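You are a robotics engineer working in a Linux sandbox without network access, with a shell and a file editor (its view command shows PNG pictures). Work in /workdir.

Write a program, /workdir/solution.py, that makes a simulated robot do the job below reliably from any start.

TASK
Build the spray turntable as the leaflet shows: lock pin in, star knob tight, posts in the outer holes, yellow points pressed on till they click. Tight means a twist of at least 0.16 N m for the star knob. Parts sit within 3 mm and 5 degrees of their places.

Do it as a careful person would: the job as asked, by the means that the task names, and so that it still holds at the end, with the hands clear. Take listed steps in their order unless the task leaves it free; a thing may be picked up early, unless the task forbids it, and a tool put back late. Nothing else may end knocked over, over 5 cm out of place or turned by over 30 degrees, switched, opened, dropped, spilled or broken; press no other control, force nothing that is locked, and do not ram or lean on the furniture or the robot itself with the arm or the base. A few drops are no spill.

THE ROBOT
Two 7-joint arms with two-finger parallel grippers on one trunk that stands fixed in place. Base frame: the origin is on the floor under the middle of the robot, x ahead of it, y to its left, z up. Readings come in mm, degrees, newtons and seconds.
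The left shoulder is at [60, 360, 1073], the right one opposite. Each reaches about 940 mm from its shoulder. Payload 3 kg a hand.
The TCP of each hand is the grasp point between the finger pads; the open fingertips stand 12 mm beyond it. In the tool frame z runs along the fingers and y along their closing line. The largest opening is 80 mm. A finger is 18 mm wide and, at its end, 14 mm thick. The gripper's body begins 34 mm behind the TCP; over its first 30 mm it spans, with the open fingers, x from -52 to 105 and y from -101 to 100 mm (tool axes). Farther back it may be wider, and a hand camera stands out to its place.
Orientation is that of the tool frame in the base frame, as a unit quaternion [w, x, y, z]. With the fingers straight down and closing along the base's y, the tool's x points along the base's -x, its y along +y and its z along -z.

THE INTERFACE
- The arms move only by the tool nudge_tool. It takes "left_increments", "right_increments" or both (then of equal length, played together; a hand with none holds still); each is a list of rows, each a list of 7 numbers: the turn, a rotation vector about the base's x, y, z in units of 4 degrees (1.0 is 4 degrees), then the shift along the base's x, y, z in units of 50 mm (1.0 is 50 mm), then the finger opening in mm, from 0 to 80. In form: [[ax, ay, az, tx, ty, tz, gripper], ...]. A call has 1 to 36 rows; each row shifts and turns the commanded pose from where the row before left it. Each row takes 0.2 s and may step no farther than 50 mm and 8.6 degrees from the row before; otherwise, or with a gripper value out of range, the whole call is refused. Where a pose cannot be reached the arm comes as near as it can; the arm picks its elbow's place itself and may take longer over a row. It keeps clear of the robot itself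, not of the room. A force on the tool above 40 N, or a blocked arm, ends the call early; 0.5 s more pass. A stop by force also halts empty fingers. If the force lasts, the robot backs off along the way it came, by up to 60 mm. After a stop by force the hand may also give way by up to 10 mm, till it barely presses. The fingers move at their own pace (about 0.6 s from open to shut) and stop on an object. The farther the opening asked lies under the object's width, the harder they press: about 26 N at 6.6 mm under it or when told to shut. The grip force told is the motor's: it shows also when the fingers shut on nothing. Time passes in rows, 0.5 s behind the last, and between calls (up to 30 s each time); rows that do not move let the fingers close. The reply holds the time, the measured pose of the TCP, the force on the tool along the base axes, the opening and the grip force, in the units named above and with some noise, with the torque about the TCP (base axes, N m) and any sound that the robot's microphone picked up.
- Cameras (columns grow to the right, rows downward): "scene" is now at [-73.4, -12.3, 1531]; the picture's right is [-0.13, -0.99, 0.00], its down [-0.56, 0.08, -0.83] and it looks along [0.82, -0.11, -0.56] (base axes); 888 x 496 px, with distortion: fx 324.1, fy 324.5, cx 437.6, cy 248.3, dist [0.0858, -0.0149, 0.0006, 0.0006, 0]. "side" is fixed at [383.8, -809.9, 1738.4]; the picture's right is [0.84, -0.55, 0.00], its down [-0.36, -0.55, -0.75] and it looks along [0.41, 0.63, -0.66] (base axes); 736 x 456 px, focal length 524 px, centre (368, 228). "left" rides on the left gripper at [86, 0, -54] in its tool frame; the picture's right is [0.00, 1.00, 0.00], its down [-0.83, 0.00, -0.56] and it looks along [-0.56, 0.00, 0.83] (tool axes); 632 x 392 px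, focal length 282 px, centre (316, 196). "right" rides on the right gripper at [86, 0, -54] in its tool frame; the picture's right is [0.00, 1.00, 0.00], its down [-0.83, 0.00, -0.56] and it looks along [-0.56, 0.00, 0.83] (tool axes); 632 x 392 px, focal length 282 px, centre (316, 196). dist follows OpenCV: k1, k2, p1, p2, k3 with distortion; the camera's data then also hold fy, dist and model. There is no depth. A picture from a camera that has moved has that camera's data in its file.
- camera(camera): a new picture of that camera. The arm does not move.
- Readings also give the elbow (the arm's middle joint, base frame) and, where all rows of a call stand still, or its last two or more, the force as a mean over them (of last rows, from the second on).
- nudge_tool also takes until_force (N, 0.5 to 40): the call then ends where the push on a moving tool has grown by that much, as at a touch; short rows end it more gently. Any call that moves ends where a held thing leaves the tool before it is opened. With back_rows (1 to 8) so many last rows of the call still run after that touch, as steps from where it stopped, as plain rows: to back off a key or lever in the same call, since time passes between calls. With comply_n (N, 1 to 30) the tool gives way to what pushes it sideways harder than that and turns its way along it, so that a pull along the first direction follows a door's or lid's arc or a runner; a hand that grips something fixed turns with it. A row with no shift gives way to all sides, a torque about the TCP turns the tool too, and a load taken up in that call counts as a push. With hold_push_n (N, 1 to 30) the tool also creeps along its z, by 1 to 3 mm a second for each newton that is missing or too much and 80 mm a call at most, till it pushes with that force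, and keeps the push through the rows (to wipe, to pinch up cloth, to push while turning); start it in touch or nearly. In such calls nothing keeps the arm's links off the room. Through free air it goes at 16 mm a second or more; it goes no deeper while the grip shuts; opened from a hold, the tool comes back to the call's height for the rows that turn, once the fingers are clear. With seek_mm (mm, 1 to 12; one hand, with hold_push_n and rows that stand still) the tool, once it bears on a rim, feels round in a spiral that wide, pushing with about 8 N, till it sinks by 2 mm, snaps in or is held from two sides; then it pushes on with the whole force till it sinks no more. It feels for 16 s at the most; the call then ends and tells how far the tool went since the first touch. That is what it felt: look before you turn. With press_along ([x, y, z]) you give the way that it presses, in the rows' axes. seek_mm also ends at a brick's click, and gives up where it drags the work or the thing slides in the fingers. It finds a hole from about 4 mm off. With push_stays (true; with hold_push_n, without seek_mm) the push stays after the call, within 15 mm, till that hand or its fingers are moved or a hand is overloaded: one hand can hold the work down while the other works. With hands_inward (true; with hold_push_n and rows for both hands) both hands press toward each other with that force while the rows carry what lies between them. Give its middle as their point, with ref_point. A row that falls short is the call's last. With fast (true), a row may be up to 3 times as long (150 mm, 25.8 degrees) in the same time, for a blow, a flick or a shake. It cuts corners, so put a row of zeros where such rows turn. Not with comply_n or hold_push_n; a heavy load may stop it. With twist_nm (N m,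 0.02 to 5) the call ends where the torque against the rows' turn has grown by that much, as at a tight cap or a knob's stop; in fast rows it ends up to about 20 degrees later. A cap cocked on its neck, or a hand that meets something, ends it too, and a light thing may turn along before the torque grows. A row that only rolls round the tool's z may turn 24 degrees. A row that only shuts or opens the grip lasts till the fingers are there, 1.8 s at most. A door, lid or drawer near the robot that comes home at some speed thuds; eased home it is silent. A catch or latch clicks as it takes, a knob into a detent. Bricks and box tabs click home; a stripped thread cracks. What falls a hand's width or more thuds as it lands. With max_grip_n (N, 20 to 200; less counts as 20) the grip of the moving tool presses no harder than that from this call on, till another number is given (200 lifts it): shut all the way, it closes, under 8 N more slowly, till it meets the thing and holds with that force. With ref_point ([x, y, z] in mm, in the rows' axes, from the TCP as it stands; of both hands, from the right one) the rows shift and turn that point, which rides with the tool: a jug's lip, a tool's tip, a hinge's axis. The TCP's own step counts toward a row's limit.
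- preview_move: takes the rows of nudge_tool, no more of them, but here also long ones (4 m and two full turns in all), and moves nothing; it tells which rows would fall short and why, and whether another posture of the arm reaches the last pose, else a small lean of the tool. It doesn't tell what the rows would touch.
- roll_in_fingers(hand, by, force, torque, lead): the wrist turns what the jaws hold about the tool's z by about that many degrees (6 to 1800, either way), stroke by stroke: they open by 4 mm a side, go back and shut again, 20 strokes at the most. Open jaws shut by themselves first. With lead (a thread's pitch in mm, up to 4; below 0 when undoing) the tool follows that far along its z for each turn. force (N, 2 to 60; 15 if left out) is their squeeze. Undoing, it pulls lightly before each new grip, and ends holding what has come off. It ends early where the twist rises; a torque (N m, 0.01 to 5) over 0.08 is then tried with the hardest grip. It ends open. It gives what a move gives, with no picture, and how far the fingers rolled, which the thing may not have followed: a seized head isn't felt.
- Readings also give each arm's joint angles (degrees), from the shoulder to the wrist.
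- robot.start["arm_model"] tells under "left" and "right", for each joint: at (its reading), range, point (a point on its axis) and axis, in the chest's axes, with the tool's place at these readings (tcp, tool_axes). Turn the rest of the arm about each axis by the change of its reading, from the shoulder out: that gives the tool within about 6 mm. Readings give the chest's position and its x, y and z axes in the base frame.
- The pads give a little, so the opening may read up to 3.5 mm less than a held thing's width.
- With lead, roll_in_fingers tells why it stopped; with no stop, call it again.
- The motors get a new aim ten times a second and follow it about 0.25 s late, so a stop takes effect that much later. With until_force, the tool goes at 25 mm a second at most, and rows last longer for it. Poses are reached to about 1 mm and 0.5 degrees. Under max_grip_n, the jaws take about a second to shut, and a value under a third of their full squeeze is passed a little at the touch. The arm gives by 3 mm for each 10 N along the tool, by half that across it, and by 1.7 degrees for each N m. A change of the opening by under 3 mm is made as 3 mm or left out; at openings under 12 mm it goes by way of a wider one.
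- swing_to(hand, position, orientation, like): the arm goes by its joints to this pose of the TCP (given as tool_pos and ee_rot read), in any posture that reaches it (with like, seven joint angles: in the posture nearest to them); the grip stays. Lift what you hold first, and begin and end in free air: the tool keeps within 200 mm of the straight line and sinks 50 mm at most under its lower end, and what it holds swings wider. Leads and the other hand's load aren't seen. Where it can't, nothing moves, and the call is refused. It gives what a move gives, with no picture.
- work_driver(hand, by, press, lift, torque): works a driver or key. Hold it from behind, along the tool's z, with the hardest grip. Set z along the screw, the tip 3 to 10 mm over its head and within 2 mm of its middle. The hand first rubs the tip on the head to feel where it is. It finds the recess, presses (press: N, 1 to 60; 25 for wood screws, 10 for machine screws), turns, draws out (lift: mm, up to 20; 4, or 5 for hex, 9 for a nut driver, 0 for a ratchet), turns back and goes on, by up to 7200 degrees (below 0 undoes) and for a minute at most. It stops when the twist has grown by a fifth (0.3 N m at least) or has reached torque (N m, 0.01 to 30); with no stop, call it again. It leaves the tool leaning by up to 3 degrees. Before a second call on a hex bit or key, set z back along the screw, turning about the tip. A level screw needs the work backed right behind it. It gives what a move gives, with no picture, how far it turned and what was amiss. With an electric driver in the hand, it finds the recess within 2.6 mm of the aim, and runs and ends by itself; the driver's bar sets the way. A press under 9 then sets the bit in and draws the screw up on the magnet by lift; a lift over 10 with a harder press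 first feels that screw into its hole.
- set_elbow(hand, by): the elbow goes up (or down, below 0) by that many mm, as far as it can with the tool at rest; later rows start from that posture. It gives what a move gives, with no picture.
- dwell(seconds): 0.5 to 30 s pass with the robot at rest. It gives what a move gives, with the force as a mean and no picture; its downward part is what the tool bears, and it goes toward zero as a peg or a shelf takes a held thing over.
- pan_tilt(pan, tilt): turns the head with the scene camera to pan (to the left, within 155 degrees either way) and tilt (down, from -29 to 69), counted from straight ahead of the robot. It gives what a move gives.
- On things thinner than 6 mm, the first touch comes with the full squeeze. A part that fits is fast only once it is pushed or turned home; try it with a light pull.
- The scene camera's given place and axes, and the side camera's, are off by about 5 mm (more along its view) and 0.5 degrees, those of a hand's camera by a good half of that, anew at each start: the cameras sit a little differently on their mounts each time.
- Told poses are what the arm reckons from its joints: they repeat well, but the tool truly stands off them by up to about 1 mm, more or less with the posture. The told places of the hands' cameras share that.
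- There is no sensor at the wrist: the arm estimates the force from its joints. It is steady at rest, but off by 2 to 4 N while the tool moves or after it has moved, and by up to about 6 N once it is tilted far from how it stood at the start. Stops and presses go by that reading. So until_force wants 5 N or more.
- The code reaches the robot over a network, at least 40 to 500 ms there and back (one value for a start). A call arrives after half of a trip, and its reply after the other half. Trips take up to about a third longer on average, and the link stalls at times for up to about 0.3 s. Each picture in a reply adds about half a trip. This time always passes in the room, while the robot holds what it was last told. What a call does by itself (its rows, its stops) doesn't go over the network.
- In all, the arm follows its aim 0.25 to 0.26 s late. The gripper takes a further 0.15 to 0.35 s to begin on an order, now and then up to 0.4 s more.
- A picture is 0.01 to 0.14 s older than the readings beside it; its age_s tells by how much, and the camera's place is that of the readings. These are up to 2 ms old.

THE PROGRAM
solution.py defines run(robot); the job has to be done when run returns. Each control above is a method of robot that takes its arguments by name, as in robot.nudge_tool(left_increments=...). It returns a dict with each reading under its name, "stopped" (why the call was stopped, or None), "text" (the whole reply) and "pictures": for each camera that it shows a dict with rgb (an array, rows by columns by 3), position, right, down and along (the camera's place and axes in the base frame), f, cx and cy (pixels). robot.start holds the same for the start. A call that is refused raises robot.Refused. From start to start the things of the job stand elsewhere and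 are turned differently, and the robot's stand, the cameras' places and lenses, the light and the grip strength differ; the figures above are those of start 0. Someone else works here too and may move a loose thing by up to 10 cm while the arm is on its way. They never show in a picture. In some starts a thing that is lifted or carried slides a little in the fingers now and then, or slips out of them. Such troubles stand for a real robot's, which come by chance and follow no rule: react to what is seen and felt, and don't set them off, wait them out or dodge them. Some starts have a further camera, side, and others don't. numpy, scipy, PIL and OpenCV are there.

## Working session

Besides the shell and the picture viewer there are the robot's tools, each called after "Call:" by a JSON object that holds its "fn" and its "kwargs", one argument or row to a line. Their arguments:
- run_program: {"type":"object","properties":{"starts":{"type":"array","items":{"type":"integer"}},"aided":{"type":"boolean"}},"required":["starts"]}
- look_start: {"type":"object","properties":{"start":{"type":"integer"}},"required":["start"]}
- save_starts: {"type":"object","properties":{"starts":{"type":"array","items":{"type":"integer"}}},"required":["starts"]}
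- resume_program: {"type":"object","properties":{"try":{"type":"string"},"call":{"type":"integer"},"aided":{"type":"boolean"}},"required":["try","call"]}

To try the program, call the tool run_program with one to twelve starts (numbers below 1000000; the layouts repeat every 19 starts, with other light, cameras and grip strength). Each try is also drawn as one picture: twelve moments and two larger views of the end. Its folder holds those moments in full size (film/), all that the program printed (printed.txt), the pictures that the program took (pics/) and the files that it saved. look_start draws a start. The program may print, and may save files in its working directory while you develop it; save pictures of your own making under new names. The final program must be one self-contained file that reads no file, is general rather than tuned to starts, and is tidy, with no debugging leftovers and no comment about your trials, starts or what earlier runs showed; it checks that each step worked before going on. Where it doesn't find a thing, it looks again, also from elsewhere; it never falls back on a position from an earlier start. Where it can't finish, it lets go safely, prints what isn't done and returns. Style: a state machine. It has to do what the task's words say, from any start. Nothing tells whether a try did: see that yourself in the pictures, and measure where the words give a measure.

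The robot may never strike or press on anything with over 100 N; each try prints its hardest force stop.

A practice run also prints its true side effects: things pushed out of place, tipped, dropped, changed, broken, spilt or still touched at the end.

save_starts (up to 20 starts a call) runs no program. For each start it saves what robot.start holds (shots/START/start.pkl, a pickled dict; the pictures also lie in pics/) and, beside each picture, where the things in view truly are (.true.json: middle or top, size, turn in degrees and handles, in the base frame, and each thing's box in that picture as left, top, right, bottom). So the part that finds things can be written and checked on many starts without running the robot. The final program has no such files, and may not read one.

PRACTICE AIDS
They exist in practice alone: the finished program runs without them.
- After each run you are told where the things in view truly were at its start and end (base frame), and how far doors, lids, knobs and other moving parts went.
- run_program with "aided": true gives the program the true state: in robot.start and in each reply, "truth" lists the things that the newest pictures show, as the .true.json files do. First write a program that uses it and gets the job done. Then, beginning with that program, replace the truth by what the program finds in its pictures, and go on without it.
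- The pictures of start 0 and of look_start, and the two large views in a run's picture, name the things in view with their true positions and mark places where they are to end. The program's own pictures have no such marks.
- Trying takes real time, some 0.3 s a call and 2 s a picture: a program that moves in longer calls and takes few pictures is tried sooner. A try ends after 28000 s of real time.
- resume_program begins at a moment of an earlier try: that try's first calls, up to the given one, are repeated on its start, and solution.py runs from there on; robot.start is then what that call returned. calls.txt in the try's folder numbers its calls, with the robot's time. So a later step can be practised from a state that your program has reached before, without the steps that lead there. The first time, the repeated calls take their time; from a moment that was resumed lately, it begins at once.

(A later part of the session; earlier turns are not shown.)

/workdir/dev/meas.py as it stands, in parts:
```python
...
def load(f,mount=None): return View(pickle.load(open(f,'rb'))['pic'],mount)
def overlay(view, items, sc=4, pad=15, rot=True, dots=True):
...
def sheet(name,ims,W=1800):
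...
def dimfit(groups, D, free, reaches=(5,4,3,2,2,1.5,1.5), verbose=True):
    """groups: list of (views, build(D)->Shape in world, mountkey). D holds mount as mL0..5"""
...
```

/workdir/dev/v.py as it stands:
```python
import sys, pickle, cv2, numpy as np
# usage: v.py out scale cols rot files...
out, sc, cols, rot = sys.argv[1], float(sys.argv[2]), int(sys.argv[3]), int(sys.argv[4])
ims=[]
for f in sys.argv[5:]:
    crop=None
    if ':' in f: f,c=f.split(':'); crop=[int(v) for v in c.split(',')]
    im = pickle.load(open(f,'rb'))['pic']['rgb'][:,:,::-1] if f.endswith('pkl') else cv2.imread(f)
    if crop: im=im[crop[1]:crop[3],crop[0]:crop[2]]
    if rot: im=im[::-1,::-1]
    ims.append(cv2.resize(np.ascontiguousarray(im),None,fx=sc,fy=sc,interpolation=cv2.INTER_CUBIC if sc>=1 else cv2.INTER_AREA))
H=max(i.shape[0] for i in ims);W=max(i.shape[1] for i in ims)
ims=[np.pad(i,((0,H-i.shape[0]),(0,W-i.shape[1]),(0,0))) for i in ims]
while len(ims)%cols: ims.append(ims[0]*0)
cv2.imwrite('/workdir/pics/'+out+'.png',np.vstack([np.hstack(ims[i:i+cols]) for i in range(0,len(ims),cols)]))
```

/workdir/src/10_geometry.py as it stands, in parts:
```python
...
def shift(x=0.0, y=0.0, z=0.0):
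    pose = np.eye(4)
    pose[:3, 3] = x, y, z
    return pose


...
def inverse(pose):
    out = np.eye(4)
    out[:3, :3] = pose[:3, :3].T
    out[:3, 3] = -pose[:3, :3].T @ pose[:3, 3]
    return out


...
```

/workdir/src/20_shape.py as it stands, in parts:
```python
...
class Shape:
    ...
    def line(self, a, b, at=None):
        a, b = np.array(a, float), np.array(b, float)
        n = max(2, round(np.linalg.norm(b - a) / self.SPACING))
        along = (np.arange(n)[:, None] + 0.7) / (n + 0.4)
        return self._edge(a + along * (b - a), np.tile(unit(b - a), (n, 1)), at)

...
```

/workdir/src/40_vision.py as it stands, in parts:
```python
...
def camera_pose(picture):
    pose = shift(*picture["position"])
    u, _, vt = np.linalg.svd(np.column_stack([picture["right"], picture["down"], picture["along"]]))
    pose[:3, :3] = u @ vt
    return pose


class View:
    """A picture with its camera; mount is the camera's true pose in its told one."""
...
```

View /workdir/pics/a.png

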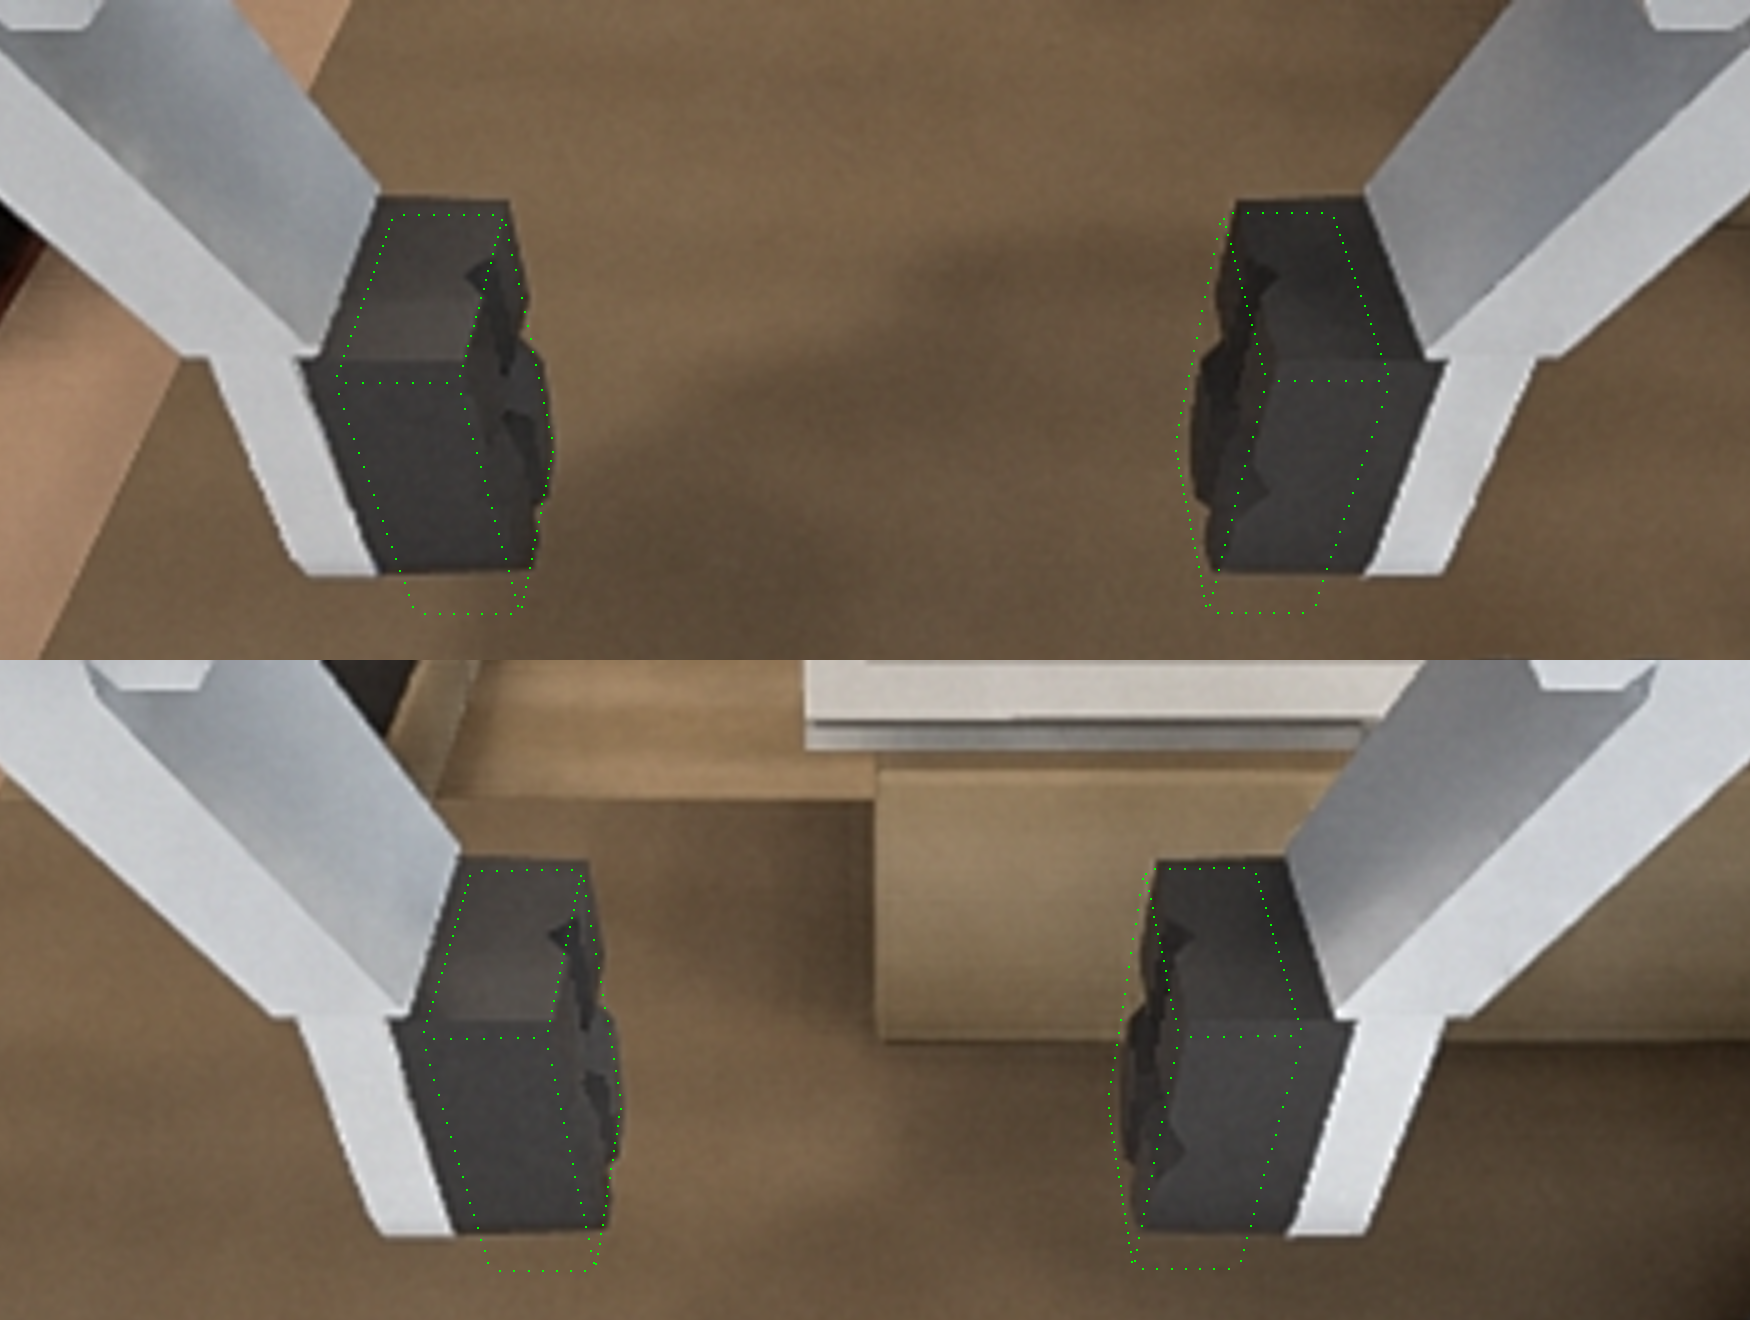

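```bash
cd /workdir; cat > dev/f2.py <<'E'
exec(open('/workdir/dev/meas.py').read())
from scipy.spatial.transform import Rotation as Rot
def tool(rep,h):
    q=rep[h+'_ee_rot']; T=shift(*rep[h+'_tool_pos']); T[:3,:3]=Rot.from_quat([q[1],q[2],q[3],q[0]]).as_matrix(); return T
C=[]
for i in range(19):
    s=pickle.load(open(f'/workdir/shots/{i}/start.pkl','rb'))
    for h in ('left','right'): C.append(inverse(tool(s,h))@camera_pose(s['pictures'][h]))
np.set_printoptions(precision=4); print(np.mean(C,0)); print(np.std(C,0)[:3,3])
CAM=np.mean(C,0)
def fingers(D,w):
    g=type('o',(),D); s=Shape()
    for k in (1,-1):
        def P(x,y,z): return (x,k*(w/2+y),z)
        s.line(P(g.px,g.y0,g.z1),P(g.px,g.y2,g.z1))
        s.line(P(g.px,g.y1,g.z1),P(g.px,g.y1t,g.z0+1)).line(P(g.px,g.y2,g.z1-1),P(g.px,g.y2t,g.z0+1))
        s.line(P(-g.pf,g.y0,g.z0),P(-g.pf,g.y3,g.z0))
        s.line(P(-g.pf,g.y3,g.z0),P(g.px,g.y3n,g.z0))
        s.line(P(g.px,g.y4,g.z0),P(g.px,g.y5,-20))
        s.line(P(-g.pf,g.y3,g.z0-1),P(-g.pf,g.y6,-16))
    return s
D=dict(px=9,pf=9,y0=1.5,y1=9.2,y1t=9,y2=14,y2t=14,y3=8,y3n=8,y4=15.5,y5=22,y6=12.5,z0=-6.3,z1=9.5)
groups=[]
import glob
for h,run,M,k in (('left','006',[-0.41,2.6,4.05,.44,.06,.06],'L'),('right','008',[0,2.8,-0.25,.19,-.06,.13],'R')):
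    D.update({f'{k}{i}':v for i,v in enumerate(M)})
    fs=[f'/workdir/runs/006_start1/{n}.pkl' for n in ('wash_pre','pin_pre','plat_pre','knob_pre','pin_left')] if k=='L' else [f'/workdir/runs/{n}.pkl' for n in ('006_start1/long_pre','008_start1/cone0_pre','003_start1/pc0','003_start1/pc1','008_start1/post0_pre')]
    for f in fs:
        d=pickle.load(open(f,'rb')); v=View(d['pic']); v.told=CAM; w=d['last'][h+'_width']
        groups.append(([v],(lambda D,w=w:fingers(D,w)),k))
free=[k for k in D if k[0] not in 'LR' and k not in('y0','px')]
D=dimfit(groups,D,free,(5,4,3,2,2,1.5))
D=dimfit(groups,D,free+['R0','R1','R2','L0'],(3,2,2,1.5))
sheet('a',[overlay(g[0][0],[(g[1](D),np.eye(4))],3.5,5) for g in groups[::3]])
pickle.dump(D,open('/workdir/dev/F1.pkl','wb'))
# mounts of all starts from the fingers alone
out=[]
for i in range(19):
    s=pickle.load(open(f'/workdir/shots/{i}/start.pkl','rb'))
    for h in ('left','right'):
        v=View(s['pictures'][h]); sh=fingers(D,s[h+'_width'])
        r,q=fit([(v,sh,lambda x:inverse(CAM@shift(*x)),())],np.zeros(3),[3]*3,(20,14,9,6,4,3,2,2))
        out.append(np.r_[r,q])
out=np.array(out); np.set_printoptions(precision=2); print(out[:8]); print(out.mean(0),out.std(0),out[:,3].min())
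E
python3 dev/f2.py
```

```text
[[  0.0003  -0.827   -0.5622  86.1866]
 [  1.       0.0001   0.0003   0.0925]
 [ -0.0002  -0.5622   0.827  -54.5335]
 [  0.       0.       0.       1.    ]]
[0.3235 0.37   0.1938]
share 0.442 pf=9.43 y1=9.63 y1t=9.71 y2=14.54 y2t=14.69 y3=8.00 y3n=8.63 y4=14.82 y5=24.40 y6=12.78 z0=-5.73 z1=8.88
share 0.899 pf=8.38 y1=9.19 y1t=9.27 y2=14.18 y2t=14.28 y3=8.00 y3n=8.10 y4=15.49 y5=24.55 y6=12.47 z0=-6.30 z1=8.85 R0=-0.67 R1=3.23 R2=-1.26 L0=-0.07
[[-0.26  0.22  4.38  0.7 ]
 [-0.48  0.41 -1.05  0.87]
 [-0.01  1.9   4.33  0.82]
 [-0.86  2.86 -1.2   0.79]
 [-2.4   1.13  5.1   0.57]
 [ 0.5  -1.01 -4.45  0.86]
 [-2.91 -1.67  3.95  0.8 ]
 [ 0.78  2.24 -5.77  0.81]]
[ 0.01  0.19 -0.03  0.72] [1.73 1.96 3.35 0.16] 0.1623634403416767
```

```bash
cd /workdir; cat > dev/f3.py <<'E'
exec(open('/workdir/dev/meas.py').read())
from scipy.spatial.transform import Rotation as Rot
import glob
def tool(rep,h):
    q=rep[h+'_ee_rot']; T=shift(*rep[h+'_tool_pos']); T[:3,:3]=Rot.from_quat([q[1],q[2],q[3],q[0]]).as_matrix(); return T
np.set_printoptions(precision=4)
for h in ('left','right'):
    C=[]
    for f in glob.glob('/workdir/runs/00[68]_start1/*_shut.pkl')+glob.glob('/workdir/runs/00[68]_start1/*_lift.pkl'):
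        d=pickle.load(open(f,'rb')); c=inverse(tool(d['last'],h))@camera_pose(d['pic'])
        if np.linalg.norm(c[:3,3]-(86,0,-54))<3: C.append(c)
    print(len(C),np.median(C,0),np.std(C,0)[:3,3])
print(d['rep'], {k:v for k,v in d['pic'].items() if k!='rgb'}); print(d['last'])
E
python3 dev/f3.py; grep -A3 -E "^(long|short|plat) (down|seek)" runs/006_start1/printed.txt | cut -c1-420 | head -24; head -30 runs/009_start1/printed.txt | cut -c1-150
```

```text
18 [[  0.0003  -0.8264  -0.5631  86.2501]
 [  1.      -0.0001   0.0007  -0.0818]
 [ -0.0007  -0.5631   0.8264 -54.4141]
 [  0.       0.       0.       1.    ]] [0.1725 0.209  0.1348]
20 [[  0.0006  -0.8267  -0.5626  85.6958]
 [  1.       0.       0.0007  -0.0549]
 [ -0.0009  -0.5626   0.8267 -54.686 ]
 [  0.       0.       0.       1.    ]] [0.1734 0.1326 0.1527]
{'stopped': None, 'text': 'taken', 'taken': ''} {'position': array([ 438.1,  234.7, 1183.9]), 'right': array([0.0022, 1.    , 0.0016]), 'down': array([ 0.8252, -0.0027,  0.5648]), 'along': array([ 0.5648,  0.0001, -0.8252]), 'f': 282.3, 'cx': 316.0, 'cy': 196.0, 'age_s': 0.091}
{'stopped': None, 'text': "time: 35.2\nleft_tool_pos: [524.4, 234.2, 1129.8]\nleft_ee_rot: [0.001, 0.002, 1.0, 0.001]\nleft_contact_force: [0.0, -0.3, 0.7]\nleft_mean force: [-0.23, -0.29, 0.74]\nleft_wrist_torque: [0.2, 0.04, -0.19]\nleft_width: 26.9\nleft_gripper_force: 39.4\nleft_joint angles: [5.6, -13.9, 8.8, 125.1, 2.2, 68.6, 13.2]\nleft_elbow: [62.0, 347.1, 1399.1]\nright_tool_pos: [399.6, -399.5, 1299.3]\nright_ee_rot: [0.0, 0.0, 1.0, 0.0]\nright_contact_force: [-1.2, 0.0, -0.3]\nright_mean force: [-1.15, 0.06, -0.37]\nright_wrist_torque: [0.01, 0.09, -0.04]\nright_width: 80.0\nright_gripper_force: 0.0\nright_joint angles: [10.2, -36.6, -10.6, 118.6, -6.4, 97.5, 0.8]\nright_elbow: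 [-59.0, -396.9, 1375.0]\nleft joints allow a turn about the tool's z of: [230.0, -110.0]\nchest position: [-0.1, -0.1, 1073.1]\nchest axes: [[1.0, 0.0, 0.0], [0.0, 1.0, 0.0], [0.0, 0.0, 1.0]]\nhead pan, tilt: [-5.9, 39.8]", 'time': 35.2, 'left_tool_pos': [524.4, 234.2, 1129.8], 'left_ee_rot': [0.001, 0.002, 1.0, 0.001], 'left_contact_force': [0.0, -0.3, 0.7], 'left_mean force': [-0.23, -0.29, 0.74], 'left_wrist_torque': [0.2, 0.04, -0.19], 'left_width': 26.9, 'left_gripper_force': 39.4, 'left_joint angles': [5.6, -13.9, 8.8, 125.1, 2.2, 68.6, 13.2], 'left_elbow': [62.0, 347.1, 1399.1], 'right_tool_pos': [399.6, -399.5, 1299.3], 'right_ee_rot': [0.0, 0.0, 1.0, 0.0], 'right_contact_force': [-1.2, 0.0, -0.3], 'right_mean force': [-1.15, 0.06, -0.37], 'right_wrist_torque': [0.01, 0.09, -0.04], 'right_width': 80.0, 'right_gripper_force': 0.0, 'right_joint angles': [10.2, -36.6, -10.6, 118.6, -6.4, 97.5, 0.8], 'right_elbow': [-59.0, -396.9, 1375.0], "left joints allow a turn about the tool's z of": [230.0, -110.0], 'chest position': [-0.1, -0.1, 1073.1], 'chest axes': [[1.0, 0.0, 0.0], [0.0, 1.0, 0.0], [0.0, 0.0, 1.0]], 'head pan, tilt': [-5.9, 39.8]}
plat down t 147.2 p [604.9, -35.4, 1049.2] rv [ 0.   -0.34  0.23] F [1.2, 0.6, -4.3] T [0.01, 0.22, 0.1] w 51.8 gf 38.9 stop stopped in row 21 (left hand): the force on the tool changed by as much as was asked; the commanded pose now lies on the row's line, as far along as the tool got
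   short by [-0.1 -0.4  4.7] []
plat seek t 155.1 p [606.3, -35.0, 1043.0] rv [ 0.    0.   -0.11] F [0.5, 0.7, -1.2] T [0.24, 0.02, -0.04] w 51.8 gf 39.0 stop stopped in row 3 (left hand): it sank and bears again, or is held from two sides; the commanded pose is now the measured one
   short by [ 1.3  0.  -1.5] -58.0, -396.1, 1375.0]
left joints allow a turn about the tool's z of: [250.0, -110.0]
the left tool went since the first touch: [1.3, 0.5, -0.8]
--
long down t 207.4 p [605.3, -76.6, 1054.5] rv [ 0.13  0.13 89.84] F [0.2, 0.2, 2.3] T [0.11, 0.14, 0.0] w 23.4 gf 39.2 stop stopped in row 16 (right hand): the force on the tool changed by as much as was asked; the commanded pose now lies on the row's line, as far along as the tool got
   short by [ 0.3  0.4 -0.5] []
short at t 218.7 p [577.8, -369.9, 990.1] rv [-0.23  0.34  0.11] F [-0.3, 0.0, 0.4] T [-0.02, 0.06, -0.05] w 39.4 gf 0.1 stop None
short shut t 220.4 p [577.8, -369.6, 990.2] rv [ 0.11 -0.23 -0.23] F [0.0, 0.2, 0.5] T [0.12, 0.21, -0.08] w 19.2 gf 39.0 stop None
--
short down t 231.8 p [563.6, -34.9, 1062.0] rv [-0.23 -0.34 -0.46] F [0.1, -0.5, -0.2] T [0.13, 0.17, -0.08] w 19.2 gf 38.8 stop stopped in row 15 (right hand): the force on the tool changed by as much as was asked; the commanded pose now lies on the row's line, as far along as the tool got
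   short by [0.6 0.1 7. ] []
short seek t 237.1 p [562.3, -35.3, 1053.9] rv [ 0.   -0.34  0.34] F [1.1, 0.7, 2.5] T [0.11, 0.21, 0.01] w 19.2 gf 39.4 stop stopped in row 3 (right hand): it sank and bears again, or is held from two sides; the commanded pose is now the measured one
   short by [-0.7 -0.3 -1.1] 0, -295.0, 1372.0]
right joints allow a turn about the tool's z of: [80.0, -240.0]
the right tool went since the first touch: [-1.0, -0.6, -0.1]
760 711.5757162804251 every row is in reach
765 716.2995183580679 every row is in reach
770 721.02704526252 every row is in reach
775 725.7582242041767 right hand would fall short: row 1 (row 1: the arm is stretched; short by 7.0 mm and 0.0 degrees; no clear posture reaches the l
780 730.4929842236679 right hand would fall short: row 1 (row 1: the arm is stretched; short by 12.0 mm and 0.0 degrees; no clear posture reaches the 
785 735.2312561364621 right hand would fall short: row 1 (row 1: the arm is stretched; short by 17.0 mm and 0.0 degrees; no clear posture reaches the 
arrive [ 0.  -1.  -1.2]
dwell [-0.1 -0.5 -1.7]
dwell [-0.1 -0.5 -1.6]
dwell [-0.1 -0.5 -1.7]
still [-0.1 -0.5 -1.7]
still [-0.1 -0.5 -1.7]
still [-0.1 -0.5 -1.7]
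still [-0.1 -0.5 -1.7]
corr [0.  0.8 0.7] [0. 0. 0.]
corr [ 0.1 -0.4 -0.6] [0. 0. 0.]
corr [-0.2 -0.4  0.8] [0. 0. 0.]
corr [ 0.1  0.5 -0.5] [0. 0. 0.]
corr [ 0.1 -0.3 -0.3] [0. 0. 0.]
corr [ 0.  -0.3  0.2] [0. 0. 0.]
updown [-0.2 -0.4 -9.1] [0.1, 1.3, 1.4]
updown [-0.1 -0.5  0.7] [0.2, 0.4, -0.1]
updown [ 0.  -0.3 -9.7] [-0.5, 0.1, 0.7]
updown [ 0.2 -0.6  0.3] [-0.5, 0.9, -1.0]
updown [ 0.1 -0.2 -9. ] [0.0, 1.1, 0.9]
updown [ 0.2 -0.2  0.3] [-0.1, 0.7, -0.3]
 t 23.6 p [806.9, -334.7, 1100.3] rv [0.11 0.   0.  ] F [-0.2, 1.3, 1.0] T [-0.07, 0.1, -0.08] w 80.0 gf 0.1 stop stopped in row 6 (right hand): the f
[4.2, 41.3, -4.2, 53.5, 2.8, 85.4, 0.8]
 t 25.0 p [810.1, -339.0, 1097.9] rv [ 0.34 -0.23  0.11] F [-0.7, 0.1, 0.3] T [-0.01, 0.14, -0.03] w 80.0 gf 0.1 stop stopped in row 4 (right hand): t
[3.7, 41.9, -4.1, 52.8, 3.0, 85.2, 0.3]
```

```bash
cd /workdir; python3 -c "
import pickle,json
D=pickle.load(open('dev/D1.pkl','rb')); print(' '.join(f'{k}={v:.2f}' for k,v in D.items()))
t=json.load(open('shots/1/pics/000_scene.true.json')); 
print(type(t), t if not isinstance(t,(list,dict)) else (list(t.keys()) if isinstance(t,dict) else ''))
L=t['things'] if isinstance(t,dict) and 'things' in t else t
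for x in (L if isinstance(L,list) else [])[:16]: print(x)
" | cut -c1-900; python3 dev/m4.py | head -3; R=runs/003_start1;  python3 dev/v.py a 2 2 1 $R/kp2.pkl:120,60,520,320 $R/bw2.pkl:120,60,520,320 $R/ro2.pkl:120,60,520,320 $R/pc2.pkl:120,60,520,320
```

```text
L0=-0.41 L1=2.60 L2=4.05 L3=0.44 L4=0.06 L5=0.06 bx=604.75 by=-35.50 byaw=-0.08 br=95.06 brt=94.61 bz=16.43 bzc=14.04 bz0=4.00 f0=50.60 f1=55.42 f2=68.64 f3=73.49 fw=10.91 fz=40.96 fs=3.34 fsz=29.90 fc=5.21 fcz=38.00 sr=5.88 sz=84.00 tr=4.02 tz=97.42 kr=8.74 kz=40.84 kh=4.12 kR=73.07 krt=9.31 lr=67.85 lw=7.18 ll=23.20 px=730.39 py=279.47 pr=80.36 pz=8.11 hx=26.26 hy=25.86 hz=17.84 hix=13.11 hiy=10.51 hbz=35.36 ph=11.40 nw=4.42 nr=67.58 ur=10.72 uh=6.15 uz=41.01 wr=14.72 wh=4.22 wz=11.83 rr=13.70 rw=5.96 rc=0.06 ar=1.99 al=14.92 pinr=8.89 pinz=45.52 pinc=-0.06 pinb=31.46 blk=13.87 kn0=19.59 kn1=16.24 knz=26.85 knb=14.35 knr=9.94 x0=-0.14 y0=-0.57
<class 'dict'> ['time_s', 'things']
{'name': 'nylon roller', 'centre': [525.0, 350.0, 990.0], 'size': [28.0, 28.0, 30.0], 'yaw': -89.0, 'tilt': 90, 'foot_top_z': [976.0, 1004.0], 'box': [253, 262, 268, 274]}
{'name': 'nylon roller', 'centre': [525.0, 292.0, 990.0], 'size': [28.0, 28.0, 30.0], 'yaw': -89.0, 'tilt': 90, 'foot_top_z': [976.0, 1004.0], 'box': [280, 260, 294, 271]}
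{'name': 'nylon roller', 'centre': [525.0, 234.0, 990.0], 'size': [28.0, 28.0, 30.0], 'yaw': -89.0, 'tilt': 90, 'foot_top_z': [976.0, 1004.0], 'box': [306, 258, 320, 269]}
{'name': 'nylon roller', 'centre': [525.0, 176.0, 990.0], 'size': [28.0, 28.0, 30.0], 'yaw': -89.0, 'tilt': 90, 'foot_top_z': [976.0, 1004.0], 'box': [331, 256, 344, 268]}
{'name': 'bronze bushing', 'centre': [595.0, 350.0, 996.0], 'size': [22.0, 22.0, 40.0], 'yaw': -90.0, 'tilt': 0, 'foot_top_z': [976.0, 1016.0], 'box': [261, 237, 276, 255]}
{'name': 'platter', 'centre': [730.0, 280.0, 994.0], 'size': [156.0, 156.0, 36.0], 'yaw': -90.0, 'tilt': 0, 'foot_top_z': [976.0, 1012.0], 'box': [280, 204, 340, 237]}
{'name': 'long arm', 'centre': [655.0, -430.0, 985.0], 'size': [300.0, 24.0, 18.0], 'yaw': 0.0, 'tilt': 0, 'foot_top_z': [976.0, 994.0], 'box': [536, 189, 588, 255]}
{'name': 'short arm', 'centre': [620.0, -370.0, 985.0], 'size': [220.0, 20.0, 18.0], 'yaw': 0.0, 'tilt': 0, 'foot_top_z': [976.0, 994.0], 'box': [526, 203, 562, 255]}
{'name': 'thick washer', 'centre': [595.0, 292.0, 985.0], 'size': [30.0, 30.0, 4.0], 'yaw': -90.0, 'tilt': 0, 'foot_top_z': [983.0, 987.0], 'box': [288, 244, 301, 252]}
{'name': 'lock pin', 'centre': [595.0, 165.0, 1000.0], 'size': [18.0, 18.0, 46.0], 'yaw': -90.0, 'tilt': 0, 'foot_top_z': [977.0, 1023.0], 'box': [340, 232, 349, 241]}
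{'name': 'riser post', 'centre': [520.0, -310.0, 999.0], 'size': [20.0, 20.0, 44.0], 'yaw': -90.0, 'tilt': 0, 'foot_top_z': [977.0, 1021.0], 'box': [530, 240, 539, 252]}
{'name': 'riser post', 'centre': [576.0, -310.0, 999.0], 'size': [20.0, 20.0, 44.0], 'yaw': -90.0, 'tilt': 0, 'foot_top_z': [977.0, 1021.0], 'box': [523, 227, 531, 238]}
{'name': 'riser post', 'centre': [632.0, -310.0, 999.0], 'size': [20.0, 20.0, 44.0], 'yaw': -90.0, 'tilt': 0, 'foot_top_z': [977.0, 1021.0], 'box': [516, 215, 525, 226]}
{'name': 'riser post', 'centre': [688.0, -310.0, 999.0], 'size': [20.0, 20.0, 44.0], 'yaw': -90.0, 'tilt': 0, 'foot_top_z': [977.0, 1021.0], 'box': [511, 204, 519, 215]}
{'name': 'star knob', 'centre': [595.0, 227.0, 989.0], 'size': [40.0, 35.0, 27.0], 'yaw': -90.0, 'tilt': 0, 'foot_top_z': [976.0, 1003.0], 'box': [312, 237, 329, 252]}
{'name': 'cone point', 'centre': [520.0, -247.0, 993.0], 'size': [24.0, 24.0, 34.0], 'yaw': -90.0, 'tilt': 0, 'foot_top_z': [976.0, 1010.0], 'box': [503, 245, 513, 259]}
share 0.546 R0=0.07 R1=2.88 R2=-0.50 R3=0.18 R4=-0.09 R5=0.08
share 0.608 R0=-0.01 R1=2.79 R2=-0.25 R3=0.19 R4=-0.06 R5=0.13 hb=13.88 hz=15.16 pr=9.74 pz=35.43 pc=1.20 gr=3.99 gz=42.56 cr=12.11 cz0=8.00 cz=9.17 ct=1.44 ctz=34.21 sh=6.35 s1=59.99 s2=93.85 sr=4.18 l1=95.06 l2=131.75 ln=10.50 sn=12.58 lh=6.16 sw=10.07 lw=11.91 ah=17.60 cy=-246.70 cd=56.22
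top left [ 888.4   172.88 1286.88] bottom left [ 737.8   170.86 1031.79]
```

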